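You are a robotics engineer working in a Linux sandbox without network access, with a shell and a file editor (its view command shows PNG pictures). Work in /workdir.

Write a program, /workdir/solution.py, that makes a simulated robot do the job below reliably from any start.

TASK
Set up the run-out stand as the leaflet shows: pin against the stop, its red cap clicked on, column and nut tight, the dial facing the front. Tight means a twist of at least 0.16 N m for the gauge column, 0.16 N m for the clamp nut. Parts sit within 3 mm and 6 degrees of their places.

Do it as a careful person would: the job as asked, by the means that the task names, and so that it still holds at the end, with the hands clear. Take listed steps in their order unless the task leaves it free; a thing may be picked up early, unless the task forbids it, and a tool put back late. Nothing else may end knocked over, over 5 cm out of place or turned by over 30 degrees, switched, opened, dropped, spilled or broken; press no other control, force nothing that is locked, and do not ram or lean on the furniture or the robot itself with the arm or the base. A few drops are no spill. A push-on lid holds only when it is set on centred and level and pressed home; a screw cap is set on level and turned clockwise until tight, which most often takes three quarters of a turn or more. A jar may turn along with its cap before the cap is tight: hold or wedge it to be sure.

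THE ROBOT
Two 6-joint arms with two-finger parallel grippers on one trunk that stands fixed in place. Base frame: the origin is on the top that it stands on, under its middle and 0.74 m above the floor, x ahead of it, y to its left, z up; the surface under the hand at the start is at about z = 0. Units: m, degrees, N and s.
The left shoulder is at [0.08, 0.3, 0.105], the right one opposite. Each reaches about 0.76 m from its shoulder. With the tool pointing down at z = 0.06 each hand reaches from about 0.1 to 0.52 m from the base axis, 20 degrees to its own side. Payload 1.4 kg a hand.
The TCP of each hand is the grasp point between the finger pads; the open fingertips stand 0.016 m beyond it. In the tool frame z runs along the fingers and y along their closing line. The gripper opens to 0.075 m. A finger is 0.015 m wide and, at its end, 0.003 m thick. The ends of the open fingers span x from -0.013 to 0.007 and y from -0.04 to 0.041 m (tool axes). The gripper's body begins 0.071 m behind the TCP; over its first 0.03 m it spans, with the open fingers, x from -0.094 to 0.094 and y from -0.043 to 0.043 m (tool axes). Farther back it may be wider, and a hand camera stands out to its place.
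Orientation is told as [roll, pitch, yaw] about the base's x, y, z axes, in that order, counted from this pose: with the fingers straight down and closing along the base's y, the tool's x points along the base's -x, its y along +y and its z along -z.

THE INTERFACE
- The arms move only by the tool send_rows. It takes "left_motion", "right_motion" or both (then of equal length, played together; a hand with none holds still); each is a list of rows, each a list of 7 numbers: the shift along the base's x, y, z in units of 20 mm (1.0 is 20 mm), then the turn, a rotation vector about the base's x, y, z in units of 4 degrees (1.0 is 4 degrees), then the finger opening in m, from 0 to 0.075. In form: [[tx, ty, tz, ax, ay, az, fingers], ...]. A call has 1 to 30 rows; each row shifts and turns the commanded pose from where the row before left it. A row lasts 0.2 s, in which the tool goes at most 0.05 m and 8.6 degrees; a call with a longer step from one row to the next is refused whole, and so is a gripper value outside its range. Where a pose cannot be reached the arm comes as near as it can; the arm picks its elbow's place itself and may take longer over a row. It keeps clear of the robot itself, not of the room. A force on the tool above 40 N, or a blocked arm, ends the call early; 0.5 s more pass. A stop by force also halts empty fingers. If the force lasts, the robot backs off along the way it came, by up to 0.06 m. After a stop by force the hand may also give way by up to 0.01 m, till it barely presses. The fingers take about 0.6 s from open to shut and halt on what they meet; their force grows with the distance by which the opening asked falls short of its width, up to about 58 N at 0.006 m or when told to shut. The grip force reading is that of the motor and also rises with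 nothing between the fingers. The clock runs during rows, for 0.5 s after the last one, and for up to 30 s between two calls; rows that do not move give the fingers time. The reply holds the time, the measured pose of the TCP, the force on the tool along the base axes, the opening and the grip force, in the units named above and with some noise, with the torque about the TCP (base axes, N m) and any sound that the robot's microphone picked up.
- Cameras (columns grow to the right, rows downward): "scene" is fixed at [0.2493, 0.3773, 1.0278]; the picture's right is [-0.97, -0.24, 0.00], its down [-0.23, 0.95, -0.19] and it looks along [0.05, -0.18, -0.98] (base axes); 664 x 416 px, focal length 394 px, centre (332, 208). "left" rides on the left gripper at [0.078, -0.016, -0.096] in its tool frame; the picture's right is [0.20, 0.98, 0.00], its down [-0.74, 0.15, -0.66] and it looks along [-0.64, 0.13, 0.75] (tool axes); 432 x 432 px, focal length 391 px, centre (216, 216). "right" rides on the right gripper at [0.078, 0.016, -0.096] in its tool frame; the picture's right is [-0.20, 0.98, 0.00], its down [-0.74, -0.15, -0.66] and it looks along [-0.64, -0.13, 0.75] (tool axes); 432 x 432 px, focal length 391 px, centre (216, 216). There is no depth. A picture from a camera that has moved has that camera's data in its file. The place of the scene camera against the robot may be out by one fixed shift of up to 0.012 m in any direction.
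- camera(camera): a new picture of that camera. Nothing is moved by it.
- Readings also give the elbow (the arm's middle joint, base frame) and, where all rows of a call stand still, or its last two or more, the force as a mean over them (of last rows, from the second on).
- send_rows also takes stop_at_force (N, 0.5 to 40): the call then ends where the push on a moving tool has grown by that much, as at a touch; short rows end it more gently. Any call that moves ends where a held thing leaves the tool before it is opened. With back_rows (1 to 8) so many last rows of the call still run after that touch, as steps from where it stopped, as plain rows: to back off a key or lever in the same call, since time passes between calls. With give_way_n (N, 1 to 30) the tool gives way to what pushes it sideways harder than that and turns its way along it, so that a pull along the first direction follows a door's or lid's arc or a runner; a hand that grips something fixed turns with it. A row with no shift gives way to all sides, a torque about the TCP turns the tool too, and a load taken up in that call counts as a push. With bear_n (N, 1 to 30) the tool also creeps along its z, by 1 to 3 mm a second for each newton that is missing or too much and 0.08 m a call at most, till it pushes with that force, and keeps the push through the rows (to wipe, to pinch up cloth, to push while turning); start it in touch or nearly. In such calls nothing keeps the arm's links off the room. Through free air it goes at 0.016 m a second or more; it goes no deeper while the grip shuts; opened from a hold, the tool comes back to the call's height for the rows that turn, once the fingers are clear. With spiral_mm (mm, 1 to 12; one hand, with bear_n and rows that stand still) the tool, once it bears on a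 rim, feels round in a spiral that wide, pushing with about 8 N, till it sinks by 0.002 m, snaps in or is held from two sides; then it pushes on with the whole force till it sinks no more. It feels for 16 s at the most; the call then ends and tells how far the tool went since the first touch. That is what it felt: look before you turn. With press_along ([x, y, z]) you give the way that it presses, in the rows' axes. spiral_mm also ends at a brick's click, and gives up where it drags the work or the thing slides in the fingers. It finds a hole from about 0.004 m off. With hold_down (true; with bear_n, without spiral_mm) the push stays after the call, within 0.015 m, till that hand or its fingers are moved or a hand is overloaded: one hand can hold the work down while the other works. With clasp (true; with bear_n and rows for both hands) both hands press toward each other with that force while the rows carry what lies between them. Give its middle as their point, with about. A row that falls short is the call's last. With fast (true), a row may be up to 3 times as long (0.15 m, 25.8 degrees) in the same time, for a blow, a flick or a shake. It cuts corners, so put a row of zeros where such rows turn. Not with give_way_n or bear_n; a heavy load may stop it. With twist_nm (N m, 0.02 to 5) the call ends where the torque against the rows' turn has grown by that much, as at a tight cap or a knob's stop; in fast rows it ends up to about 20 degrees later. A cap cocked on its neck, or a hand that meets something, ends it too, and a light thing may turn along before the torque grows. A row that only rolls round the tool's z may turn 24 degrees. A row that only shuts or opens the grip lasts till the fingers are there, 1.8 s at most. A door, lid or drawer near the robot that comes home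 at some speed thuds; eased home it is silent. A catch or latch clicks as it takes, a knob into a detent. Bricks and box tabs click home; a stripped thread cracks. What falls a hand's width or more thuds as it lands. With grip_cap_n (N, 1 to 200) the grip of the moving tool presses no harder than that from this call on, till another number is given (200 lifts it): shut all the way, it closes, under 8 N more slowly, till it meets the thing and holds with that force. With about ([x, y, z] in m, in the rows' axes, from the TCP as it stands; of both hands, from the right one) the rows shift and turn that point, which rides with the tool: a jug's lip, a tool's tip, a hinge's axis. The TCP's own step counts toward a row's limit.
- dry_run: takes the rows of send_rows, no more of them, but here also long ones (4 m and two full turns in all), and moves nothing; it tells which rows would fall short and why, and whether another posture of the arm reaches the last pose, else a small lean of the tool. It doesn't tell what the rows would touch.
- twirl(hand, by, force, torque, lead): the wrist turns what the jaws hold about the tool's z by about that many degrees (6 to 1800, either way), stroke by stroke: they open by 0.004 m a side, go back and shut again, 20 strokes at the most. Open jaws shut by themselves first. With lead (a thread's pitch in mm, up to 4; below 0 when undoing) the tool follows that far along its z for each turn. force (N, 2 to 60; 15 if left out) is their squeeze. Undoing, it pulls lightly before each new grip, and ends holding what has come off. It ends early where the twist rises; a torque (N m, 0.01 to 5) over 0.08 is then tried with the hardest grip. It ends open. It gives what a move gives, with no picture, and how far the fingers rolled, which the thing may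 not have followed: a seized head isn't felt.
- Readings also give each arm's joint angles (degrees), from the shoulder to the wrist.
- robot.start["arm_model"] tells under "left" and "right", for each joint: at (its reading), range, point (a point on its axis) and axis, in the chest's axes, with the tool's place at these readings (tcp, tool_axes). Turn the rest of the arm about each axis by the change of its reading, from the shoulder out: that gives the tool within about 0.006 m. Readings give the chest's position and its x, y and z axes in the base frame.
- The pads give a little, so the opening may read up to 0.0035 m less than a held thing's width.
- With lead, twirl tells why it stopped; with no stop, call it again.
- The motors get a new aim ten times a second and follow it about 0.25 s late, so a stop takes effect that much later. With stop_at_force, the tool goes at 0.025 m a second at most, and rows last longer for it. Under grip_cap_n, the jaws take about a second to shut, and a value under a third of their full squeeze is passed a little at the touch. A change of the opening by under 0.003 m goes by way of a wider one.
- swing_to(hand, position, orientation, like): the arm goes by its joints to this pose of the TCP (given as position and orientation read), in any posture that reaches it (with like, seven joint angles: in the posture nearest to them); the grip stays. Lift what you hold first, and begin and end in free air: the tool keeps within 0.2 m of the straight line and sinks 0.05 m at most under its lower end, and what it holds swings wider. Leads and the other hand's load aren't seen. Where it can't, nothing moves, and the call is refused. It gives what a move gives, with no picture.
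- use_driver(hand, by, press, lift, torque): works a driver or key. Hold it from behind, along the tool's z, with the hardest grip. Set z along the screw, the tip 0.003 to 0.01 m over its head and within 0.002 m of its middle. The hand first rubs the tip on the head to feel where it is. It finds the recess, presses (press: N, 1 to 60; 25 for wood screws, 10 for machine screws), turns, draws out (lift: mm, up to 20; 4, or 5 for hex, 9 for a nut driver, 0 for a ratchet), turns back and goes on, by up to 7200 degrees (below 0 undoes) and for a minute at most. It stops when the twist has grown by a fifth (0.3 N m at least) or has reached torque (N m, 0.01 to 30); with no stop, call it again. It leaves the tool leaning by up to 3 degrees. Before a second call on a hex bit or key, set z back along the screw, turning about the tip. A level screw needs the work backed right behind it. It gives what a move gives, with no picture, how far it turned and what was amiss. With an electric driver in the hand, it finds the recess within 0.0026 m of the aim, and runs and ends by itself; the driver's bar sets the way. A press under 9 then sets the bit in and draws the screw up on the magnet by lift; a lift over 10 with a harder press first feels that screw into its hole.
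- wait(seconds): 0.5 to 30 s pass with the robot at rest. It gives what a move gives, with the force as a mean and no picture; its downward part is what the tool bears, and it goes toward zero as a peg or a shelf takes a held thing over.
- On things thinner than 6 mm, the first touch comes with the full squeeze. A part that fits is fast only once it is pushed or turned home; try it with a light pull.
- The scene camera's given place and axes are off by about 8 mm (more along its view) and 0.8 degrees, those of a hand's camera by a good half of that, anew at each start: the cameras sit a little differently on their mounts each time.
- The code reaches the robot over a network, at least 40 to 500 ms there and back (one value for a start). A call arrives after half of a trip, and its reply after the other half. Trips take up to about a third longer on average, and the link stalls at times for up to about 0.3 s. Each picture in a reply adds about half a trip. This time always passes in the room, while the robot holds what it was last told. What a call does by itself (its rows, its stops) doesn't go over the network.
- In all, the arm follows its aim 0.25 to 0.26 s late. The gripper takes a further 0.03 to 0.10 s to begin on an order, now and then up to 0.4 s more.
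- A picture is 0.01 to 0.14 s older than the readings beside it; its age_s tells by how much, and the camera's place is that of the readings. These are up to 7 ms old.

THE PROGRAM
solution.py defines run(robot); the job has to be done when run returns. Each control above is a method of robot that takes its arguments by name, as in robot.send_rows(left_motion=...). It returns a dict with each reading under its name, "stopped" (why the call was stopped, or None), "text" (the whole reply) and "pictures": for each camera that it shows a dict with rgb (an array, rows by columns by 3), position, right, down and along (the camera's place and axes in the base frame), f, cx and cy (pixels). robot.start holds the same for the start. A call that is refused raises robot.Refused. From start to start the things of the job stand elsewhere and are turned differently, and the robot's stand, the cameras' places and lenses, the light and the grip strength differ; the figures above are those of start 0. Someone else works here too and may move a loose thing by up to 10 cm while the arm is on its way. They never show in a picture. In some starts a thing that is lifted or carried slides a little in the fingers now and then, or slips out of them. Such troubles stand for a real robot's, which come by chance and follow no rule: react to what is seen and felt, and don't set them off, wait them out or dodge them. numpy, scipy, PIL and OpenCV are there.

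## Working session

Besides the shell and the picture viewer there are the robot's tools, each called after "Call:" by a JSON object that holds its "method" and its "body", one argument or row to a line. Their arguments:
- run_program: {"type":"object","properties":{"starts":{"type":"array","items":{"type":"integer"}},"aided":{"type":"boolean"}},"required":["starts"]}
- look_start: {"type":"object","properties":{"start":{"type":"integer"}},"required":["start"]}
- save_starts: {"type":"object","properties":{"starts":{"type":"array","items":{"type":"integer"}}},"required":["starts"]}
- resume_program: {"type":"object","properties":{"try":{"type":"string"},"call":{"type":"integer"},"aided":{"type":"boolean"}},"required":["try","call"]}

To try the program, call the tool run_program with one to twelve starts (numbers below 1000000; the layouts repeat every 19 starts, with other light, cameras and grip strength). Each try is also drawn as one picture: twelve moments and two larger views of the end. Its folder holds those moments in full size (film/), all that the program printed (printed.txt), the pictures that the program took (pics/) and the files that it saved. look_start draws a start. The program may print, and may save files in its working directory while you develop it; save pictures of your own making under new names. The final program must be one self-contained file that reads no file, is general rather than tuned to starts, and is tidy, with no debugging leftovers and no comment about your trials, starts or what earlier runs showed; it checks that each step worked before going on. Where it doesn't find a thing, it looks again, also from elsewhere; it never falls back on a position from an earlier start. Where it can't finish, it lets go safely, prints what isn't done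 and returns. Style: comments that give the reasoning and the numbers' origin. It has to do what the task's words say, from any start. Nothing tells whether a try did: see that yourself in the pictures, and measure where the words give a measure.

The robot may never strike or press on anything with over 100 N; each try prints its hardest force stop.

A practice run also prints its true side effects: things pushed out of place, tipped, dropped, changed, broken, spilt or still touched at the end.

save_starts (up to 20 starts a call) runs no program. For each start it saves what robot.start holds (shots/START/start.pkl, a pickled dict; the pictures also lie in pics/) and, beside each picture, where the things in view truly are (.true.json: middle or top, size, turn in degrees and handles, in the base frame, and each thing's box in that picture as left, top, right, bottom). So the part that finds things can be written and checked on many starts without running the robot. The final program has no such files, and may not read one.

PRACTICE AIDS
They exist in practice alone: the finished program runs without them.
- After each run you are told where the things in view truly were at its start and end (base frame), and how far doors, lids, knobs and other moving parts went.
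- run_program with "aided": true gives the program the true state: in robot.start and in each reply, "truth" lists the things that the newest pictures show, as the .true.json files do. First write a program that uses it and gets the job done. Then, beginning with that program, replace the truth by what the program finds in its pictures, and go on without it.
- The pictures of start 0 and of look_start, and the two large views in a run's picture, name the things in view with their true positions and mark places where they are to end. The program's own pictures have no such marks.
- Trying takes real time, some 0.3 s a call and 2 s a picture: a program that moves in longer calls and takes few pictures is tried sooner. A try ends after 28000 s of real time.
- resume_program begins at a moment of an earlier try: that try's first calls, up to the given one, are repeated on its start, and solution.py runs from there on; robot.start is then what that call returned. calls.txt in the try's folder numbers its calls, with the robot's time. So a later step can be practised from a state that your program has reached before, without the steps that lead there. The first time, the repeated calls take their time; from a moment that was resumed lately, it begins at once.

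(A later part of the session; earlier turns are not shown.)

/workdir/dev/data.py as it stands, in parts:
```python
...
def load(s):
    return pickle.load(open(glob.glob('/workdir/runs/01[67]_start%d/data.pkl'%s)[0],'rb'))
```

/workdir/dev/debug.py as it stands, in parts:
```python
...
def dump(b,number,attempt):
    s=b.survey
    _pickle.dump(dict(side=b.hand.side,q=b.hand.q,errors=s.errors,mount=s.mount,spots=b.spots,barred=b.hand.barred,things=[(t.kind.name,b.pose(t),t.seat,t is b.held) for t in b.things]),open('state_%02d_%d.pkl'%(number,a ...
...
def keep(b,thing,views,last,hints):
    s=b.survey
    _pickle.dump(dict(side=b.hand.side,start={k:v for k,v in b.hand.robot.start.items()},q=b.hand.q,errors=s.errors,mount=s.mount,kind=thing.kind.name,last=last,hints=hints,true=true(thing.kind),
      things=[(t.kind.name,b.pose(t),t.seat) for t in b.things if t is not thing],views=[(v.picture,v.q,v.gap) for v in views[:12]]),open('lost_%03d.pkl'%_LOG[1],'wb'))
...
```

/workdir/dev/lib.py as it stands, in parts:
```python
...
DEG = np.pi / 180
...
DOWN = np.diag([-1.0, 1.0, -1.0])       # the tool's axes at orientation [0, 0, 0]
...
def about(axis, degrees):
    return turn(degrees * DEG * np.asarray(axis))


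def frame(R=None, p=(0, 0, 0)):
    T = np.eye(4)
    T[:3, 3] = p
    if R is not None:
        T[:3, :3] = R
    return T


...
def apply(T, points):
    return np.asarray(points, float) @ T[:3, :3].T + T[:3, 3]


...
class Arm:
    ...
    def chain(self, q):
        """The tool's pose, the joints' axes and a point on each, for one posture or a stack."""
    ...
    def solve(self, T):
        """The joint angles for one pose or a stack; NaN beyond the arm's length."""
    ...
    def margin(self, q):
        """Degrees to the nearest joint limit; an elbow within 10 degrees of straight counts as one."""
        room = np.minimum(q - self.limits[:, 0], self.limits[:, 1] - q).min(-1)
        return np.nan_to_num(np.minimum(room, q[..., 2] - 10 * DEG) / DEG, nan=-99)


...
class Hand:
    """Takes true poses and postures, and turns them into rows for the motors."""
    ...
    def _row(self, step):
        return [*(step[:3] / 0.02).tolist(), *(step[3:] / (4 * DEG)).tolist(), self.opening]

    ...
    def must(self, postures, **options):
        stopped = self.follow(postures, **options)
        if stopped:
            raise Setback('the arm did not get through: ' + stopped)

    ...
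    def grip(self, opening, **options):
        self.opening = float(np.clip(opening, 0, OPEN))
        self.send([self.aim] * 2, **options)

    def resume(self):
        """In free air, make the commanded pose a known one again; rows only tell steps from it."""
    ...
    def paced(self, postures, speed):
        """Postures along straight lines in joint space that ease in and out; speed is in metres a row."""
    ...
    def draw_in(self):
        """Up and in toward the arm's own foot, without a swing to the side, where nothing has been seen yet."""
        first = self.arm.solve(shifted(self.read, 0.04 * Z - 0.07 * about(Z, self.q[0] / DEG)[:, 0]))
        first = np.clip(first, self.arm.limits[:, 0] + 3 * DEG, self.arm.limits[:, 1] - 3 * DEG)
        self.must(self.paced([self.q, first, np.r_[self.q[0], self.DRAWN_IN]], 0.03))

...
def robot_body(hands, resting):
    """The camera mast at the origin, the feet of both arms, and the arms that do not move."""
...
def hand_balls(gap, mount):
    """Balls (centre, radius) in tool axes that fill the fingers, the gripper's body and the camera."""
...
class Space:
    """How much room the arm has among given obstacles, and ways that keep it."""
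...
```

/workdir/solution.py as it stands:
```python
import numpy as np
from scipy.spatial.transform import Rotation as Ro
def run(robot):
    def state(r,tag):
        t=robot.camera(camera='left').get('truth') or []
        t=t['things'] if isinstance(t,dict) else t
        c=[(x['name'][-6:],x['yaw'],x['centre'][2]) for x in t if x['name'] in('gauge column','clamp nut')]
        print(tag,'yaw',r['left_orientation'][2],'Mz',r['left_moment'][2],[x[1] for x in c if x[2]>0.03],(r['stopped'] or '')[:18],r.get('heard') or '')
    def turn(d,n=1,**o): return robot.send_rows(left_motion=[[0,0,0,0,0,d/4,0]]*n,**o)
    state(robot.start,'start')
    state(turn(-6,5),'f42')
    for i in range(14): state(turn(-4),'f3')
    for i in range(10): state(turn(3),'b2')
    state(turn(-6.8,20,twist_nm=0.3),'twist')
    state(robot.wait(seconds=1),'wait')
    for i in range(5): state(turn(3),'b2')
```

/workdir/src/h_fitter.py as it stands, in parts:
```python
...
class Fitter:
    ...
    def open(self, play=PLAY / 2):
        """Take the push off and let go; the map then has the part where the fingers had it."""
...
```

```bash
cd /workdir; sed -n 300,600p src/h_fitter.py
```

```text
            note('push %d' % push)  #dbg
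            push += 5 * (before - short() < 0.001)
        return short()

    def set_down(self, rests):
        """Lay the held part on the handiest of some rests or, failing that, on the table in any way that it can."""
        bench, hand, thing = self.bench, self.hand, self.bench.held
        place, turn = self.bring([*rests, *bench.makeshift_rests()])
        log('  set down', show(place.pose), place.ends is not None, 'cost %.0f' % place.cost)  #dbg
        if place.depth:
            self.insert(inv(bench.pose(bench.plate)) @ place.pose)
        else:
            home = place.pose @ turn @ inv(bench.hold)
            self.check_hold(hand.look())
            # A part that has slid a little goes down as the hand is; it rights itself.
            lowest = [apply(pose, np.concatenate(thing.kind.shape.corners))[:, 2].min() for pose in (place.pose, home @ bench.hold)]
            home = shifted(home, (lowest[0] - lowest[1]) * Z)
            self.exit = shifted(home, HOVER * Z)
            hand.settle(shifted(home, 0.004 * Z), within=0.001)
            self.slide(home, Z)
        self.open()
        lying = (place.pose if place.ends is None else place.ends) @ turn
        shift = apply(bench.pose(thing), thing.kind.middle) - apply(place.pose @ turn, thing.kind.middle)
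        bench.enter(thing, shifted(lying, shift * [1, 1, 0]), doubt(2, 1.5) if place.ends is None else doubt(4, 4))
        self.withdraw()

    def shove(self, thing):
        """With the shut fingertips, push a part that the fingers cannot get round out into the open."""
        bench, hand = self.bench, self.hand
        for first, last in Planner(bench, thing, thing.kind.grips).shoves():
            space, hand.opening = bench.space(), 0
            if space.go(first @ BACK, then=[last, first]):
                log('  shove', show(first), (last - first)[:3, 3] / MM)  #dbg
                bench.enter(thing, shifted(bench.pose(thing), 0.7 * (last - first)[:3, 3]), doubt(10, 10))
                self.exit = first @ BACK
                hand.line(first, 0.004, stop_at_force=15)
                with contextlib.suppress(Setback):      # as far as it will go
                    hand.line(last, 0.003, stop_at_force=20)
                self.exit = shifted(hand.tool @ BACK, 0.008 * unit(first[:3, 3] - last[:3, 3]))
                raise Missing(thing)
        raise Setback('the arm cannot get at the ' + thing.kind.name)

    def line_up(self, seat, gap):
        """Hold the part at a gap before its place, by sight; gives the tool's pose at home and the way out."""
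        bench, hand, kind = self.bench, self.hand, self.bench.held.kind
        for _ in range(5):
            view = hand.look()
            self.check_hold(view)
            plate = self.plate_here(view)
            home, way = plate @ seat @ inv(bench.hold), plate[:3, :3] @ kind.way
            near = shifted(home, gap * way)
            miss = difference(hand.tool @ bench.hold, near @ bench.hold)
            log('  miss', six(miss))  #dbg
            if np.linalg.norm(miss[3:]) > 12 * DEG or not bench.space(loaded=False).cost(np.array([[near]]))[0] < np.inf:
                raise Setback('the %s has turned in the fingers' % kind.name)
            hand.settle(near, bench.hold[:3, 3])
            if np.linalg.norm(miss[:3]) < 0.0015:
                break
        return home, way

    def insert(self, seat):
        """Put the held part into its place, or onto the start of its thread; gives the tool's pose at home."""
        bench, hand, kind = self.bench, self.hand, self.bench.held.kind
        enough = kind.depth + 0.001 if kind in SCREWED else 0.0015      # a thread begins up to 7 mm before the seat
        for attempt in range(4):
            home, way = self.line_up(seat, kind.depth + 0.004)
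            self.exit, pose = shifted(home, (kind.depth + 0.008) * way), home @ bench.hold
            short = self.slide(home, way, kind.depth, 15, enough)
            if short > enough:      # it may be home all the same, if it has slid in the fingers
                self.check_hold(hand.look())
                short = (hand.tool @ bench.hold - pose)[:3, 3] @ way
            if short > max(enough, 0.004) and attempt % 2:      # sight has failed twice: feel for the hole
                hand.line(hand.tool)
                hand.send([hand.aim] * 3, bear_n=10, spiral_mm=3, press_along=(-way).tolist())
                home = shifted(hand.tool, -((hand.tool @ bench.hold - pose)[:3, 3] @ way) * way)
                short = self.slide(home, way, kind.depth, 15, enough)
            log('  insert', kind.name, attempt, 'short %.1f' % (short / MM), hand.snapped)  #dbg
            if short < enough + 0.0005:
                return pose @ inv(bench.hold)
            hand.line(hand.tool)
            self.withdraw()
        raise Setback('the %s does not go into its place' % kind.name)

    def click_on(self, seat):
        """Push the cap over the pin's end until it snaps.

        The camera looks down on it and so tells its height worst; that is tried out in steps of the chamfer's width.
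        """
        hand, depth = self.hand, CAP.depth
        for steps in (0, 1, -1), (-2, 2, 0, -3):
            seen, way = self.line_up(seat, depth + 0.004)
            for step in steps:
                home = shifted(seen, (0.0007 + 0.0025 * step) * Z)      # the hand sinks a little as it advances
                self.exit = shifted(home, (depth + 0.008) * way)
                hand.settle(shifted(home, (depth + 0.003) * way), self.bench.hold[:3, 3])
                # A hard push against the pin's face would only lever the stop out of its socket.
                entered = self.slide(home, way, depth, 10, 0.003) < 0.003
                if entered and not hand.snapped:        # it snaps at about 15 N; till then the arm bends
                    self.slide(home, way, 0, 25, -0.012)
                log('  insert red cap', step, entered, hand.snapped)  #dbg
                if hand.snapped:
                    return
                hand.line(shifted(hand.tool, 0.004 * way))
                if entered:
                    raise Setback('the cap does not click')
        raise Setback('the cap does not go over the pin')

    def screw(self, axis):
        """Turn the held part clockwise about the z of its seat, stroke by stroke, until it is tight."""
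        bench, hand, thing, hold, width = self.bench, self.hand, self.bench.held, self.bench.hold, self.hand.width

        def tool(degrees, level):
            return axis @ frame(about(Z, degrees), level * Z) @ inv(hold)

        def arc(start, end, level, lead=0.0):
            turns = np.linspace(start, end, 2 + int(abs(end - start) / 7))[1:]
            return self.survey.motor_joints(np.array([tool(a, level + lead * (a - start) / 360) for a in turns]))

        level, steps = apply(inv(axis), apply(hand.tool, hold[:3, 3]))[2], np.arange(6, self.STROKE + 1, 6)
        space = bench.space(width + PLAY, False, [thing])
        forth, back = (np.cumprod(space.cost(np.array([[tool(sense * a, level), tool(sense * a, 0)] for a in steps])) < 2.5).sum() * 6
                       for sense in (-1, 1))
        while forth > 0 and hand.objection(arc(0, -forth, level)):
            forth -= 12
        back = min(back, self.STROKE - forth)
        while back > 0 and hand.objection(arc(0, back, level)):
            back -= 12
        log('  strokes', forth, back, 'level %.1f' % (level / MM))  #dbg
        start, total, press, stopped, tight = 0, 0, 0.003, '', False
        while not tight and total < 10 * 360 and forth + back > 40:     # neither thread has more than six turns
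            try:
                before, twist = stopped, self.TWIST[thing.kind]
                stopped = hand.follow(arc(start, -forth, level - press, self.PITCH), twist_nm=twist) or ''
                now = inv(axis) @ hand.tool @ hold
                turned = (start - bearing(now[:3, 0]) + 30) % 360 - 30
                # Friction in the wrist stops a stroke now and then. At the seat the stop comes again at once
                # with the next grip, and the part holds against the hand as that eases back.
                tight = 'torque' in before and 'torque' in stopped and turned < 28 and hand.moment[2] < -0.12
                log('   stroke', stopped[:60], 'turned %.0f' % turned, show(now), hand.force, hand.moment)  #dbg
            finally:        # what is on its thread cannot be drawn out
                self.open(0.014)
            hand.resume()
            level, press, total = max(0, level - self.PITCH * turned / 360), 0.0015, total + max(turned, 60)
            hand.must(arc(start - turned, 0 if tight else back, level))
            self.exit, start = hand.tool @ BACK, back
            if not tight:
                hand.settle(tool(start, level), hold[:3, 3], 0.001, 2)
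                self.close(thing, width)
                bench.held = thing
        if not tight:
            self.open()
            raise Setback('the %s does not get tight' % thing.kind.name)

    def measure(self, view, thing, seat):
        """The match of a part that should be at a seat, with its pose on the plate, and how far off that looks."""
        kind = thing.kind
        plate = inv(self.survey.camera(view.q)) @ self.plate_here(view, SWINGING)
        match = view.match(kind.shape, plate @ seat, leeway(kind, seat), self.bench.screens(view, [thing]))
        if match: log('  seat', kind.name, 'score %.2f len %d' % (match.score, match.length), 'off %.1f' % (view.apart(kind.shape, plate @ seat, match.pose) / MM), six(offset(plate @ seat, match.pose)), snap('seat', view, [(kind.shape, match.pose)]))  #dbg
        if match and match.score > self.bench.GOOD:
            return match._replace(pose=inv(plate) @ match.pose), view.apart(kind.shape, plate @ seat, match.pose)
        return None, np.inf

    def locate(self, thing, seat):
        """A part's pose on the plate from pictures of either side, or None if they do not show it.

        For a part without play it is enough that one picture shows it at its seat.
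        """
        bench, kind = self.bench, thing.kind
        weight, pulls, firm = np.linalg.inv(leeway(kind, seat)), [], kind not in SWINGING
        for heading in [None] * (firm and kind not in SCREWED) + [-45, 45]:      # from above, a height does not show
            middle = apply(bench.pose(bench.plate) @ seat, kind.middle)
            view = self.hand.look() if heading is None else bench.inspect(middle, heading, 55, 0.19 + kind.radius)
            match, off = self.measure(view, thing, seat) if view else (None, np.inf)
            if firm and off < 0.002:
                return seat
            if match:
                soften = np.linalg.inv(np.eye(6) + match.H @ doubt(0.5, 0.4))      # the plate is only seen so well
                weight = weight + soften @ match.H
                pulls.append(soften @ (match.b + match.H @ offset(seat, match.pose)))
        if pulls: log('  located', kind.name, len(pulls), six(np.linalg.solve(weight, sum(pulls))), judge_one(bench, kind), [t[1] for k in SCREWED for t in true(k) or []])  #dbg
        return nudge(seat, np.linalg.solve(weight, sum(pulls))) if pulls else None

    def confirm(self, thing, seat):
        """See that a part sits at its seat, with a margin to the 3 mm and 6 degrees that are allowed."""
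        bench, kind, seen = self.bench, thing.kind, self.locate(thing, seat)
        if seen is None:
            thing.seat = None
            raise Missing(thing)
        shift, swing = np.linalg.norm((seen - seat)[:3] @ [*kind.middle, 1]), np.linalg.norm(offset(seat, seen)[3:])
        if kind is ARM and shift < 0.006:       # its play is centred later, with the dial
            thing.seat = seen
        elif shift < (0.0015 if kind is DIAL else 0.002) and swing < 4 * DEG:
            thing.seat = seat
        else:
            bench.enter(thing, bench.pose(bench.plate) @ seen, doubt(1, 1.5))
            raise Setback('the %s does not sit right' % kind.name)

    def centre(self, goal):
        """Swing the gauge arm by the dial in it, till the tool is at a pose, and let go.

        The wrist is so soft that it takes a slowly growing push to overcome the arm's friction.
        """
        bench, hand, arm = self.bench, self.hand, self.bench.gauge_arm()
        stem, along = apply(bench.hold, 0.032 * Z), bench.pose(bench.plate)[:3, 0]      # where it sits in the hole

        def ahead():
            return (apply(goal, stem) - apply(hand.tool, stem)) @ along

        goal, sense = shifted(goal, (hand.tool - goal)[2, 3] * Z), np.sign(ahead())
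        for force in np.arange(0, 6, 0.25):
            log('     centre %.2f ahead %.1f' % (force, ahead() / MM), six(difference(goal, hand.tool)))  #dbg
            if sense * ahead() < 0.0002:
                break
            hand.press(goal, stem, sense * force * along)
        arm.seat = at(0, STUD, 0, about(Z, -np.arcsin(bench.swing() / MM / (STUD - PIN_LINE)) / DEG)) @ at(0, -STUD) @ arm.seat
        self.open()

    def goal(self, kind, seat):
        plate = self.bench.pose(self.bench.plate)
        return Place(plate @ seat, plate[:3, :3] @ kind.way, kind.depth)

    def put_away(self, seat):
        """Lay the held part down where it can be taken anew."""
        thing = self.bench.held
        planner = Planner(self.bench, thing, thing.kind.grips)
        self.set_down(planner.rests(planner.setting(self.goal(thing.kind, seat)), False)[0])

    def take(self, thing, goal):
        """Get a part into the hand, with a grip that serves at its place; False if it was finished where it sat."""
        bench, hand, kind = self.bench, self.hand, thing.kind
        for _ in range(6):
            start, away = Place(bench.pose(thing), Z, bench.sunk(thing)), difference(goal.pose, bench.pose(thing))[:3]
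            along = away @ goal.way
            partly_in = np.linalg.norm(away - along * goal.way) < 0.012 and -0.006 < along < goal.depth + 0.004
            if partly_in:
                start = Place(start.pose, goal.way, goal.depth - along)
            rests, picks = Planner(bench, thing, kind.grips).first_leg(start, goal)
            self.grasp(thing, picks, (start.depth + HOVER) * start.way)
            gripped = hand.tool
            if partly_in and kind in SCREWED and self.slide(shifted(gripped, 0.008 * Z), -Z) > 0.003:       # a light pull
                hand.line(gripped)
                self.screw(frame(about(Z, bearing(bench.pose(thing)[:3, 0])), [*bench.pose(thing)[:2, 3], goal.pose[2, 3]]))
                return False
            if partly_in and kind is DIAL and along < 0.003 and alike(kind, start.pose, goal.pose, 0.022):
                self.centre(goal.pose @ inv(bench.hold))
                return False
            self.withdraw()
            self.check_hold(hand.look())
            if rests == []:
                return True
            self.set_down(bench.rests(thing) if rests is None else rests)
        raise Setback('no grip serves for the ' + kind.name)

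    def fit(self, thing, seat):
        """Get a part to its seat, from wherever it lies or from the hand."""
        bench, hand, kind = self.bench, self.hand, thing.kind
        if kind is DIAL and not bench.held:     # the nut has dragged the gauge arm round
            arm = bench.gauge_arm()
            seen = self.locate(arm, arm.seat)
            arm.seat = arm.seat if seen is None else seen
        if bench.held or self.take(thing, self.goal(kind, seat)):
            # The pin comes down clear of the stop, the dial where the gauge arm's hole is; then they are moved across.
            aside = bench.swing() if kind is DIAL else 0.003 * (kind is PIN)
            seat = seat @ self.bring([self.goal(kind, shifted(seat, aside * X))], True)[1]
            home = self.click_on(seat) if kind is CAP else self.insert(shifted(seat, aside * X))
            along = bench.pose(bench.plate)[:3, 0]
            if kind in SCREWED:
                self.screw(home @ bench.hold)
            elif kind is DIAL:
                self.centre(shifted(home, -aside * along))
            else:
                if kind is PIN:
                    self.slide(shifted(hand.tool, -aside * along), along, 0, 5, -0.006)
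                self.open()
        self.withdraw()
        self.confirm(thing, seat)
```

```bash
cd /workdir; grep -h "objection" runs/02[2-5]_start*/log.txt | sed 's/^ *//' | cut -c1-230 | sed -E 's/[0-9]+(\.[0-9]+)?/N/g' | sort | uniq -c | sort -rn | head -20; echo; grep -c "no route" runs/02[4-5]_start*/log.txt; ls runs/025_start8 | head -30; head -c 1500 runs/025_start8/calls.txt
```

```text
     69 [N]    objection left hand would fall short: row N, N, N (row N: the arm would meet the robot's body; short by N m and N degrees; no clear posture reaches the last pose from here; it does with the tool turne
     46 [N]    objection left hand would fall short: row N, N, N (row N: the arm would meet the robot's body; short by N m and N degrees; no clear posture reaches the last pose from here)
     35 [N]    objection left hand would fall short: row N, N, N, N, N (row N: the arm would meet the robot's body; short by N m and N degrees; no clear posture reaches the last pose from here)
     33 [N]    objection left hand would fall short: row N, N, N, N (row N: the arm would meet the robot's body; short by N m and N degrees; no clear posture reaches the last pose from here; it does with the tool t
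     29 [N]    objection left hand would fall short: row N, N, N, N (row N: the arm would meet the robot's body; short by N m and N degrees; no clear posture reaches the last pose from here)
     20 [N]    objection left hand would fall short: row N, N, N, N, N (row N: the arm would meet the robot's body; short by N m and N degrees; no clear posture reaches the last pose from here; it does with the to
     15 [N]    objection left hand would fall short: row N, N (row N: the arm would meet the robot's body; short by N m and N degrees; no clear posture reaches the last pose from here; it does with the tool turned by
     14 [N]    objection left hand would fall short: row N, N, N, N, N, N, N (row N: the arm would meet the robot's body; short by N m and N degrees; no clear posture reaches the last pose from here)
      8 [N]    objection left hand would fall short: row N, N, N, N, N, N (row N: the arm would meet the robot's body; short by N m and N degrees; no clear posture reaches the last pose from here)
      8 [N]    objection left hand would fall short: row N (row N: the arm would meet the robot's body; short by N m and N degrees; another posture of the arm reaches the last pose)
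      6 [N]    objection left hand would fall short: row N, N, N, N (row N: the arm would meet the robot's body; short by N m and N degrees; no clear posture reaches the last pose from here; it does with the tool tu
      6 [N]    objection left hand would fall short: row N (row N: the arm would meet the robot's body; short by N m and N degrees; no clear posture reaches the last pose from here; it does with the tool turned by [N
      5 [N]    objection left hand would fall short: row N, N, N, N, N (row N: the arm would meet the robot's body; short by N m and N degrees; another posture of the arm reaches the last pose)
      5 [N]    objection left hand would fall short: row N, N (row N: the arm would meet the robot's body; short by N m and N degrees; another posture of the arm reaches the last pose)
      3 [N]    objection left hand would fall short: row N, N, N, N, N, N, N (row N: the arm would meet the robot's body; short by N m and N degrees; no clear posture reaches the last pose from here; it does wit
      3 [N]    objection left hand would fall short: row N, N, N, N, N (row N: the arm would meet the robot's body; short by N m and N degrees; no clear posture reaches the last pose from here; it does with the too
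      3 [N]    objection left hand would fall short: row N, N, N, N (row N: the arm would meet the robot's body; short by N m and N degrees; another posture of the arm reaches the last pose)
      3 [N]    objection left hand would fall short: row N, N, N (row N: the arm would meet the robot's body; short by N m and N degrees; another posture of the arm reaches the last pose)
      2 [N]    objection left hand would fall short: row N, N (row N: the arm would meet the robot's body; short by N m and N degrees; no clear posture reaches the last pose from here)
      1 [N]    objection left hand would fall short: row N, N, N, N, N, N (row N: the arm would meet the robot's body; short by N m and N degrees; no clear posture reaches the last pose from here; it does with th

runs/024_start1/log.txt:2
runs/024_start11/log.txt:2
runs/024_start12/log.txt:0
runs/024_start13/log.txt:0
runs/024_start14/log.txt:1
runs/024_start15/log.txt:1
runs/024_start16/log.txt:0
runs/024_start4/log.txt:0
runs/024_start5/log.txt:3
runs/024_start9/log.txt:13
runs/025_start0/log.txt:0
runs/025_start10/log.txt:1
runs/025_start11/log.txt:12
runs/025_start12/log.txt:0
runs/025_start17/log.txt:0
runs/025_start18/log.txt:47
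runs/025_start2/log.txt:190
runs/025_start3/log.txt:1
runs/025_start6/log.txt:0
runs/025_start7/log.txt:90
runs/025_start8/log.txt:11
runs/025_start9/log.txt:8
calls.txt
d001_base_plate.jpg
d002_base_plate.jpg
d003_base_plate.jpg
d004_leaflet.jpg
d005_leaflet.jpg
d006_leaflet.jpg
d007_leaflet.jpg
d008_holder.jpg
d009_holder.jpg
d010_end_stop.jpg
d011_end_stop.jpg
d012_height_sleeve.jpg
d013_height_sleeve.jpg
d014_red_cap.jpg
d015_red_cap.jpg
d016_red_cap.jpg
d017_gauge_arm.jpg
d018_gauge_arm.jpg
d019_gauge_arm.jpg
d020_vee_block.jpg
d021_vee_block.jpg
d022_vee_block.jpg
d023_vee_block.jpg
d024_vee_block.jpg
d025_clamp_nut.jpg
d026_clamp_nut.jpg
d027_clamp_nut.jpg
d028_test_pin.jpg
d029_test_pin.jpg
1 3.9 s send_rows
2 6.3 s send_rows
3 6.5 s camera
4 20.3 s send_rows
5 20.5 s camera
6 22.0 s send_rows
7 22.1 s camera
8 23.6 s send_rows
9 23.7 s camera
10 24.2 s dry_run
11 26.2 s send_rows
12 26.3 s camera
13 26.6 s dry_run
14 29.1 s send_rows
15 29.2 s camera
16 29.5 s dry_run
17 31.9 s send_rows
18 32.0 s camera
19 32.3 s dry_run
20 34.7 s send_rows
21 34.8 s camera
22 35.1 s dry_run
23 37.6 s send_rows
24 37.7 s camera
25 38.0 s dry_run
26 40.4 s send_rows
27 40.5 s camera
28 40.8 s dry_run
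29 43.2 s send_rows
30 43.3 s camera
31 43.6 s dry_run
32 46.0 s send_rows
33 46.1 s camera
34 46.5 s dry_run
35 48.9 s send_rows
36 49.0 s camera
37 49.3 s camera
38 79.5 s dry_run
39 84.4 s send_rows
40 84.5 s camera
41 84.9 s dry_run
42 91.3 s send_rows
43 91.4 s camera
44 121.5 s dry_run
45 127.4 s send_rows
46 127.5 s camera
47 127.8 s dry_run
48 132.5 s send_rows
49 132.6 s camera
50 157.3 s dry_run
51 162.7 s send_rows
52 162.9 s camera
53 163.2 s dry_run
54 166.8 s send_rows
55 166.9 s camera
56 172.6 s dry_run
57 176.4 s send_rows
58 176.5 s camera
59 176.9 s dry_run
60 181.9 s send_rows
61 182.1 s camera
62 195.2 s dry_run
63 200.7 s send_rows
64 200.8 s camera
65 201.1 s dry_run
66 203.1 s send_rows
67 203.4 s camera
68 203.7 s dry_run
69 205.7 s send_rows
70 205.8 s camera
71 206.1 s dry_run
72 208.2 s send_rows
73 208.3 s camera
74 208.6 s dry_run
75 210.7 s send_rows
76 210.8 s camera
77 211.1 s dry_run
78 213.1 s send_rows
79 213.2 s camera
80 213.5 s dry_run
81 215.
```

```bash
cd /workdir; cat dev/debug.py | head -120; cat dev/st.py; cat dev/build.py
```

```text
import pickle as _pickle, time as _time
import warnings; warnings.filterwarnings("ignore",message="Gimbal")
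np.set_printoptions(precision=2,suppress=True,linewidth=200)
_LOG=[None,0,_time.time()]
def log(*a):
    if _LOG[0] is None: _LOG[0]=open('log.txt','w')
    print('[%4d]'%(_time.time()-_LOG[2]),*a,file=_LOG[0],flush=True)
def six(v): return (np.asarray(v)*np.r_[[1000]*3,[1/DEG]*3]).round(2)
def show(T): return '%s %s'%((T[:3,3]*1000).round(1),Rotation.from_matrix(T[:3,:3]).as_euler('xyz',degrees=True).round(1))
def draw(view,items,scale=2):
    im=cv2.resize(np.ascontiguousarray(view.rgb[:,:,::-1]),None,fx=scale,fy=scale,interpolation=cv2.INTER_CUBIC)
    for k,(shape,pose) in enumerate(items):
        P=view.trace(shape,pose)[0]
        for u in (view.pixels(apply(pose,P))+0.5)*scale-0.5:
            cv2.circle(im,(int(round(u[0]*4)),int(round(u[1]*4))),3,[(0,255,255),(255,0,255),(255,255,0),(0,0,255)][k%4],-1,cv2.LINE_AA,2)
    return im
def snap(tag,view,items):
    _LOG[1]+=1
    cv2.imwrite('d%03d_%s.jpg'%(_LOG[1],tag.replace(' ','_')),draw(view,items)[::-1,::-1][100:],[1,88])
    return _LOG[1]
_TAP=[]
def tap(h,aim,n,options):
    extra={k:v for k,v in h.reply.items() if k not in h.robot.start and 'mean force' not in k and 'joints allow' not in k and k!='stops so far'}
    if extra: log('   KEYS',str(extra)[:400])
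    _TAP.append(dict(side=h.side,t=h.reply['time'],aim=h.arm.solve(aim),q=h.q,n=n,opt=options,stopped=h.reply['stopped'],force=h.force,moment=h.reply[h.side+'_moment'],joints=h.reply[h.side+'_joint angles']))
    if len(_TAP)%10==0: _pickle.dump(_TAP,open('tap.pkl','wb'))
def dump(b,number,attempt):
    s=b.survey
    _pickle.dump(dict(side=b.hand.side,q=b.hand.q,errors=s.errors,mount=s.mount,spots=b.spots,barred=b.hand.barred,things=[(t.kind.name,b.pose(t),t.seat,t is b.held) for t in b.things]),open('state_%02d_%d.pkl'%(number,attempt),'wb'))
_TRUE={}
_NAMES={'test pin':'stepped test pin','red cap':'turning cap','base plate':'stand base','holder':'gauge holder'}
def note_truth(reply):
    L=reply.get('truth') or []
    L=L['things'] if isinstance(L,dict) else L
    for n in {t['name'] for t in L}: _TRUE[n]=[(t['centre'],t['yaw'],t['tilt']) for t in L if t['name']==n]
    return L
def true(kind): return _TRUE.get(_NAMES.get(kind.name,kind.name))
_VIEWS=[]
def keep(b,thing,views,last,hints):
    s=b.survey
    _pickle.dump(dict(side=b.hand.side,start={k:v for k,v in b.hand.robot.start.items()},q=b.hand.q,errors=s.errors,mount=s.mount,kind=thing.kind.name,last=last,hints=hints,true=true(thing.kind),
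      things=[(t.kind.name,b.pose(t),t.seat) for t in b.things if t is not thing],views=[(v.picture,v.q,v.gap) for v in views[:12]]),open('lost_%03d.pkl'%_LOG[1],'wb'))
def judge(job):
    for c in ('scene',job.bench.hand.side): note_truth(job.robot.camera(camera=c))
    if not true(PLATE): return ''
    c,yaw,_=true(PLATE)[0];P=frame(about(Z,yaw),[c[0],c[1],0]);out=[]
    for kind,seat in STEPS:
        want=apply(seat,kind.middle)
        for c,y,t in true(kind) or []:
            d=(apply(inv(P),np.array(c))-want)*1000
            if np.linalg.norm(d)<40: out.append('%s %.1f%s'%(kind.name.split()[0 if kind in(DIAL,VEE) else 1],np.linalg.norm(d),'/%d/%d'%((y-yaw+180)%360-180,t) if kind in(ARM,DIAL) else ''))
    return 't=%.0f '%job.bench.hand.reply['time']+', '.join(out)
def judge_one(bench,kind):
    if not true(PLATE): return ''
    c,yaw,_=true(PLATE)[0];P=frame(about(Z,yaw),[c[0],c[1],0]);out=[]
    for k,seat in STEPS:
        for c,y,t in (true(kind) or []) if k is kind else []:
            d=(apply(inv(P),np.array(c))-apply(seat,kind.middle))*1000
            if np.linalg.norm(d)<40: out.append('TRUE %s/%d/%d'%(d.round(1),(y-yaw+90)%180-90,t))
    return ' '.join(out)
from lib import *
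import pickle,time,sys,lib
BYNAME={k.name:k for k in (PLATE,HOLDER,LEAFLET,VEE,STOP,PIN,CAP,COLUMN,SLEEVE,ROD,ARM,NUT,DIAL)}
class R: pass
def state(run,name):
    D=pickle.load(open('/workdir/runs/%s/%s.pkl'%(run,name),'rb'));r=R()
    r.start=D.get('start') or pickle.load(open('/workdir/shots/%d/start.pkl'%(int(run.split('start')[1])%19),'rb'))
    hands=[Hand(r,x) for x in('left','right')];h,idle=hands if D['side']=='left' else hands[::-1]
    idle.q=np.r_[idle.q[0],Hand.DRAWN_IN];h.q=D['q'];s=h.survey
    b=Bench(h,robot_body(hands,[idle]));s.errors=D['errors'];s.mount=D['mount'];b.spots=D.get('spots',[])
    for n,pose,seat,*held in D['things']:
        t=b.plate if n==PLATE.name else Thing(BYNAME[n]);b.enter(t,pose,doubt(1,1));t.seat=seat
        if held and held[0]: b.held,b.hold=t,inv(h.tool)@pose
    s.errors=D['errors'];s.mount=D['mount']
    return b,D
"""build.py [extra dev files...]  -> solution.py ; lib.py always = src only. Lines ending '#dbg' are dropped with --final."""
import sys,glob,re
final='--final' in sys.argv
src=''.join(open(f).read() for f in sorted(glob.glob('/workdir/src/*.py')))
clean=''.join(l for l in src.splitlines(True) if not l.rstrip().endswith('#dbg'))
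dbg=open('/workdir/dev/debug.py').read()
open('/workdir/dev/lib.py','w').write(src+'\n'+dbg)
extra=''.join('\n'+open(f).read() for f in sys.argv[1:] if not f.startswith('--'))
if '--lib' not in sys.argv:
    open('/workdir/solution.py','w').write(clean if final else src+'\n'+dbg+extra)
```

```bash
cd /workdir; grep -h "objection" runs/025_start8/log.txt | head -5; cat dev/x_keep.py | head -40; sed -n 1,60p src/a_geometry.py
```

```text
[1229]    objection left hand would fall short: row 17, 18, 19, 20, 22, 23 (row 17: the arm would meet the robot's body; short by 0.006 m and 6.0 degrees; no clear posture reaches the last pose from here; it does with th
[1306]    objection left hand would fall short: row 19, 20, 21 (row 19: the arm would meet the robot's body; short by 0.009 m and 1.0 degrees; no clear posture reaches the last pose from here; it does with the tool turne
[1311]    objection left hand would fall short: row 18, 19, 20 (row 18: the arm would meet the robot's body; short by 0.014 m and 3.0 degrees; no clear posture reaches the last pose from here; it does with the tool turne
[1380]    objection left hand would fall short: row 20, 21, 22 (row 20: the arm would meet the robot's body; short by 0.01 m and 1.0 degrees; no clear posture reaches the last pose from here; it does with the tool turned
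[1384]    objection left hand would fall short: row 19, 20, 21 (row 19: the arm would meet the robot's body; short by 0.016 m and 5.0 degrees; no clear posture reaches the last pose from here; it does with the tool turne

def run(robot):
    hands=[Hand(robot,s) for s in('left','right')]
    for h in hands: h.draw_in()
    h=hands[0];rng=np.random.default_rng(1);out=[]
    sp=Space(h,robot_body(hands,[hands[1]]),0.05)
    h.must(h.paced([h.q,np.r_[-55*DEG,Hand.DRAWN_IN]],0.03));h.resume()
    h.opening=0.05;h.grip(0.05)
    while len(out)<700:
        hd=rng.uniform(-115,-45);r=rng.uniform(0.08,0.3)
        R=about(Z,hd)@Rotation.from_euler('ZYX',[rng.uniform(-110,110),rng.uniform(-30,40),rng.uniform(-15,15)],degrees=True).as_matrix()@DOWN
        T=frame(R,h.arm.foot+r*about(Z,hd)[:,0]+rng.uniform(0.02,0.1)*Z);q=h.arm.solve(T)
        if not h.arm.margin(q)>2: continue
        room=sp.room(q[None])[0]
        if not -0.04<room<0.02: continue
        Q=np.linspace(h.q,q,31)[1:];aims=h.arm.chain(Q)[0]
        rows=[h._row(s) for s in map(difference,[h.aim,*aims],aims)]
        try: rep=robot.dry_run(left_motion=rows)
        except robot.Refused as e: print(e);continue
        out.append((Q,rep['text']))
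        if len(out)<4: print(room,rep['text'][:700])
    _pickle.dump(out,open('keep.pkl','wb'))
import contextlib
import copy
import functools
import itertools
from collections import namedtuple

import cv2
import numpy as np
from scipy.sparse import coo_matrix
from scipy.sparse.csgraph import dijkstra
from scipy.spatial import ConvexHull
from scipy.spatial.transform import Rotation

MM = 0.001
DEG = np.pi / 180
X, Y, Z = np.eye(3)
DOWN = np.diag([-1.0, 1.0, -1.0])       # the tool's axes at orientation [0, 0, 0]


class Setback(Exception):
    """A step did not go as planned; the text says what was seen or felt."""


class Missing(Setback):
    """A thing is not where the map has it."""

    def __init__(self, thing):
        super().__init__('the %s is not where it was' % thing.kind.name)
        self.thing = thing


class Cornered(Setback):
    """The fingers cannot get round a thing where it lies."""

    def __init__(self, thing):
        super().__init__('no grip on the %s is within reach' % thing.kind.name)
        self.cornered = thing


class Dropped(Setback):
    """The fingers have lost what they held."""


class GivenUp(Exception):
    """A step has failed too often."""


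# ---------------------------------------------------------------- poses

def unit(v):
    v = np.asarray(v, float)
    return v / np.linalg.norm(v, axis=-1, keepdims=True)


def turn(vector):
    return cv2.Rodrigues(np.array(vector, float))[0]


def rotvec(R):
    return Rotation.from_matrix(R).as_rotvec()
```

```bash
cd /workdir; find runs -name keep.pkl | head; grep -l keep.pkl dev/*.py; python - <<'E'
import pickle,glob
for f in glob.glob('runs/*/keep.pkl'):
    D=pickle.load(open(f,'rb'));print(f,len(D),sum('short' in t for _,t in D))
    for _,t in D[:3]: print(t[:400])
E
cat dev/t25.py | head -50
```

```text
runs/023_start11/keep.pkl
dev/x_keep.py
runs/023_start11/keep.pkl 700 395
every row is in reach
left hand would fall short: row 25, 26, 27, 28, 29, 30 (row 25: the arm would meet the robot's body; short by 0.008 m and 3.0 degrees; no clear posture reaches the last pose from here; it does with the tool turned by [-21.0, 21.0, 6.0] degrees about the base axes)
every row is in reach
from st import *
import glob
lib.snap=lambda *a:0
n=0
for f in sorted(glob.glob('/workdir/runs/02[012]*/lost_*.pkl')):
    run,name=f.split('/')[-2],f.split('/')[-1][:-4]
    D=pickle.load(open(f,'rb'))
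    if D['kind'] not in('test pin','gauge arm'): continue
    b,D=state(run,name);L=[];lib.log=lambda *a:L.append(a)
    kind=BYNAME[D['kind']];th=Thing(kind);fi=Finder(b,np.array([.3,0,0]))
    b.survey.view_doubt=lambda q,p:doubt(0.8,0.25)
    views=[]
    for p,q,g in D['views'][:4]: v=View(p,q,g);v.set_hand(b.survey.mount);views.append(v)
    views=[b.unexplained(v,th) for v in views]
    stances,floors=kind.stances[kind in HOLES:],[(0,None),(MM*SEAT,b.plate)]
    op=fi.on_floors(th,views,stances,D['last'][:3,3],0.17,floors);fits=fi.rank(th,op,views)
    if not fits: print(run,name,'none');continue
    F=fits[0]
    print(run[4:],name,kind.name,'%.2f'%F.belief,show(F.pose),[round(b.way_round(v,th,m.pose),1) for v,m in F.pairs],D['true'],flush=True)
    v,m=F.pairs[0];cv2.imwrite('/workdir/tmp/w%02d.jpg'%n,draw(v,[(TELLTALES[kind][0],m.pose)])[::-1,::-1]);n+=1
```

```bash
cd /workdir; grep -h "no route" runs/02[45]_start*/log.txt | sed 's/.*no route//' | sort | uniq -c | sort -rn | head -70 | column -c 200; grep -h "no route" runs/025_start8/log.txt
```

```text
[1229]    no route [-102.  -14.  143.   83.  -42.   48.]
[1306]    no route [-80. -21. 132.  89. -26.  82.]
[1311]    no route [-83. -37. 138.  86. -27.  79.]
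[1380]    no route [-89.  -1. 132.  92. -32.  73.]
[1384]    no route [-91. -13. 136.  87. -34.  67.]
[1388]    no route [-95. -25. 141.  84. -37.  60.]
[1586]    no route [-69. -22. 119.  98. -20.  93.]
[1588]    no route [-51. -63. 132.  83. -30. -66.]
[1612]    no route [-48. -63. 140.  74. -28. -64.]
[2176]    no route [-91.  -5.  74.  99.   0.   0.]
[2540]    no route [-91.  -5.  74.  99.   0.   0.]bash: column: command not found
```

```bash
cd /workdir; cat > dev/x_keep.py <<'E'

def run(robot):
    hands=[Hand(robot,s) for s in('left','right')]
    for h in hands: h.draw_in()
    seed=int(robot.start['left_position'][0]*1e4+robot.start['right_position'][1]*1e7)%100000
    rng=np.random.default_rng(seed);out=[]
    for h,other,sg in ((hands[0],hands[1],1),(hands[1],hands[0],-1)):
      sp=Space(h,robot_body(hands,[other]),0.05)
      q0=h.q.copy()
      h.must(h.paced([h.q,np.r_[-40*sg*DEG,Hand.DRAWN_IN]],0.03));h.resume()
      h.opening=0.04;h.grip(0.04);n0=len(out)
      while len(out)-n0<(1100 if sg>0 else 300):
        hd=sg*rng.uniform(-135,20);r=rng.uniform(0.08,0.32)
        tilt=rng.uniform(0,1)**1.5*85;az=rng.uniform(0,360)
        R=about(Z,hd)@about(about(Z,az)[:,0],tilt)@about(Z,rng.uniform(-115,115))@DOWN
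        T=frame(R,h.arm.foot+r*about(Z,hd)[:,0]+(0.005+rng.uniform(0,1)**2*0.2)*Z);q=h.arm.solve(T)
        if not h.arm.margin(q)>2: continue
        room=sp.room(q[None])[0]
        if not -0.012<room: continue
        tool,ax,j=h.arm.chain(q)
        P=np.r_[apply(tool,hand_balls(0.04,h.survey.mount)[:,:3]),j[3:5]]
        d=min(np.linalg.norm((P-h.arm.foot)[:,:2],axis=1).min()-0.04,np.linalg.norm(P[:,:2],axis=1).min()-0.04,(P[:,0]-0.03).min())
        if d>0.09: continue
        s=np.linspace(0,1,31)[1:];s=1-(1-s)**1.8
        Q=h.q+s[:,None]*(q-h.q);aims=h.arm.chain(Q)[0]
        h.opening=float(rng.choice([0.02,0.04,0.075]))
        rows=[h._row(s) for s in map(difference,[h.aim,*aims],aims)]
        try: rep=robot.dry_run(**{h.side+'_motion':rows})
        except robot.Refused as e: print(e);continue
        out.append((h.side,h.opening,Q,rep['text']))
        if len(out)%100==0: _pickle.dump(out,open('keep.pkl','wb'))
      h.opening=0.04
      h.must(h.paced([h.q,q0],0.03));h.resume()
    _pickle.dump(out,open('keep.pkl','wb'))
E
python dev/build.py dev/x_keep.py
```

```text
(no output)
```

Call:
{"method": "run_program", "body": {
  "starts": [0,1],
  "aided": true
}}

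```text
start 0: the program ran to its end; ended at 258 s after 1408 calls; force stops 0; side effects: none; picture: runs/028_start0/film.png
truly, at the start (base frame, m): stand base middle [0.325, 0.173, 0.016], turned -108.0 degrees; vee block middle [0.261, 0.344, 0.02], turned -147.0 degrees; vee block middle [0.321, 0.44, 0.02], turned -16.0 degrees; end stop middle [0.414, 0.373, 0.031], turned -122.0 degrees; stepped test pin middle [0.549, 0.313, 0.083], turned -104.0 degrees; guide rod middle [0.562, 0.365, 0.065], turned -104.0 degrees; height sleeve middle [0.261, -0.055, 0.025], turned -171.0 degrees; gauge arm middle [0.106, 0.077, 0.008], turned 132.0 degrees; dial gauge middle [0.578, 0.433, 0.061], turned -92.0 degrees; turning cap middle [0.144, 0.002, 0.009], turned -136.0 degrees; gauge column middle [0.226, 0.0, 0.045], turned -128.0 degrees; clamp nut middle [0.182, 0.055, 0.01], turned -149.0 degrees; gauge holder middle [0.564, 0.373, 0.023], turned -104.0 degrees; marker pen middle [0.262, -0.346, 0.009], turned -165.0 degrees; leaflet middle [0.607, 0.029, 0.133], turned -135.0 degrees
truly, at the end (base frame, m): stand base middle [0.325, 0.173, 0.016], turned -108.0 degrees; vee block middle [0.261, 0.344, 0.02], turned -147.0 degrees; vee block middle [0.321, 0.44, 0.02], turned -16.0 degrees; end stop middle [0.414, 0.373, 0.031], turned -122.0 degrees; stepped test pin middle [0.549, 0.313, 0.083], turned -104.0 degrees; guide rod middle [0.562, 0.365, 0.065], turned -104.0 degrees; height sleeve middle [0.261, -0.055, 0.025], turned -171.0 degrees; gauge arm middle [0.106, 0.077, 0.008], turned 132.0 degrees; dial gauge middle [0.578, 0.433, 0.061], turned -92.0 degrees; turning cap middle [0.144, 0.002, 0.009], turned -136.0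 degrees; gauge column middle [0.226, 0.0, 0.045], turned -128.0 degrees; clamp nut middle [0.182, 0.055, 0.01], turned -149.0 degrees; marker pen middle [0.262, -0.346, 0.009], turned -165.0 degrees; worn wheel middle [-0.12, -0.474, 0.007], turned -135.0 degrees; gauge holder middle [0.564, 0.373, 0.023], turned -104.0 degrees

start 1: the program ran to its end; ended at 129 s after 1408 calls; force stops 0; side effects: none; picture: runs/028_start1/film.png
truly, at the start (base frame, m): stand base middle [0.304, 0.226, 0.016], turned -132.0 degrees; vee block middle [0.438, 0.302, 0.02], turned -143.0 degrees; vee block middle [0.29, 0.451, 0.02], turned -84.0 degrees; end stop middle [0.417, 0.392, 0.031], turned -128.0 degrees; stepped test pin middle [0.523, 0.309, 0.083], turned -135.0 degrees; guide rod middle [0.561, 0.347, 0.065], turned -135.0 degrees; height sleeve middle [0.241, -0.025, 0.025], turned -153.0 degrees; gauge arm middle [0.031, 0.122, 0.008], turned 100.0 degrees; dial gauge middle [0.611, 0.396, 0.061], turned -123.0 degrees; turning cap middle [0.116, 0.044, 0.009], turned -108.0 degrees; gauge column middle [0.311, 0.04, 0.045], turned -113.0 degrees; clamp nut middle [0.164, 0.109, 0.01], turned -122.0 degrees; marker pen middle [0.262, -0.346, 0.009], turned -165.0 degrees; leaflet middle [0.509, -0.039, 0.133], turned -130.0 degrees
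truly, at the end (base frame, m): stand base middle [0.304, 0.226, 0.016], turned -132.0 degrees; vee block middle [0.438, 0.302, 0.02], turned -143.0 degrees; vee block middle [0.29, 0.451, 0.02], turned -84.0 degrees; end stop middle [0.417, 0.392, 0.031], turned -128.0 degrees; stepped test pin middle [0.523, 0.309, 0.083], turned -135.0 degrees; guide rod middle [0.561, 0.347, 0.065], turned -135.0 degrees; height sleeve middle [0.241, -0.025, 0.025], turned -153.0 degrees; gauge arm middle [0.031, 0.122, 0.008], turned 100.0 degrees; dial gauge middle [0.611, 0.396, 0.061], turned -123.0 degrees; turning cap middle [0.116, 0.044, 0.009], turned -108.0 degrees; gauge column middle [0.311, 0.04, 0.045], turned -113.0 degrees; clamp nut middle [0.164, 0.109, 0.01], turned -122.0 degrees; marker pen middle [0.262, -0.346, 0.009], turned -165.0 degrees; worn wheel middle [-0.12, -0.474, 0.007], turned -135.0 degrees; leaflet middle [0.509, -0.039, 0.133], turned -130.0 degrees
```

```bash
cd /workdir; cat > dev/t30.py <<'E'
from st import *
import re,collections
r=R();r.start=pickle.load(open('/workdir/shots/0/start.pkl','rb'))
H={s:Hand(r,s) for s in('left','right')}
D=[]
for n in (0,1): D+=pickle.load(open('/workdir/runs/028_start%d/keep.pkl'%n,'rb'))
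C=collections.Counter();S=[]
for side,gap,Q,text in D:
    m=re.search(r'row ([\d, ]+) \(row \d+: ([^;]*); short by ([\d.]+) m and ([\d.]+)',text)
    if not m: C[side,text[:40]]+=1;S.append((side,gap,Q,None,0));continue
    rows=[int(x) for x in m[1].split(',')];C[side,m[2]]+=1
    S.append((side,gap,Q,rows,float(m[3]),m[2]))
print(C)
pickle.dump(S,open('keepS.pkl','wb'))
print(H['left'].arm.foot,H['left'].arm.shoulder,H['left'].arm.links,H['left'].arm.wrist,H['left'].arm.limits/DEG)
im=np.full((900,1500,3),255,np.uint8)
def px(p,k): return (int(150+p[0]*1500),int(800-p[1]*1500)) if k==0 else (int(850+p[0]*1500),int(800-p[1]*1500))
for s in S:
    side,gap,Q,rows=s[:4]
    if side!='left': continue
    h=H[side];q=Q[rows[0]-1] if rows else Q[-1]
    T,ax,j=h.arm.chain(q)
    cv2.circle(im,px(j[4],0),2,(0,0,255) if rows else (0,160,0),-1)
    cv2.circle(im,px(T[:3,3],1),2,(0,0,255) if rows else (0,160,0),-1)
for k in (0,1):
    cv2.circle(im,px([0,0],k),int(.055*1500),(0,0,0));cv2.circle(im,px(H['left'].arm.foot,k),60,(0,0,0))
cv2.imwrite('k.png',im)
E
cd tmp; python ../dev/t30.py
```

```text
Counter({('left', 'every row is in reach'): 1611, ('left', "the arm would meet the robot's body"): 589, ('right', 'every row is in reach'): 432, ('right', "the arm would meet the robot's body"): 168})
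[0.06 0.3  0.  ] [0.02 0.1 ] [0.26 0.25 0.07] [-0.04 -0.   -0.17] [[-173.    148.  ]
 [ -88.    118.  ]
 [ -11.75  161.25]
 [ -74.25  101.75]
 [ -88.     88.  ]
 [-118.    118.  ]]
```

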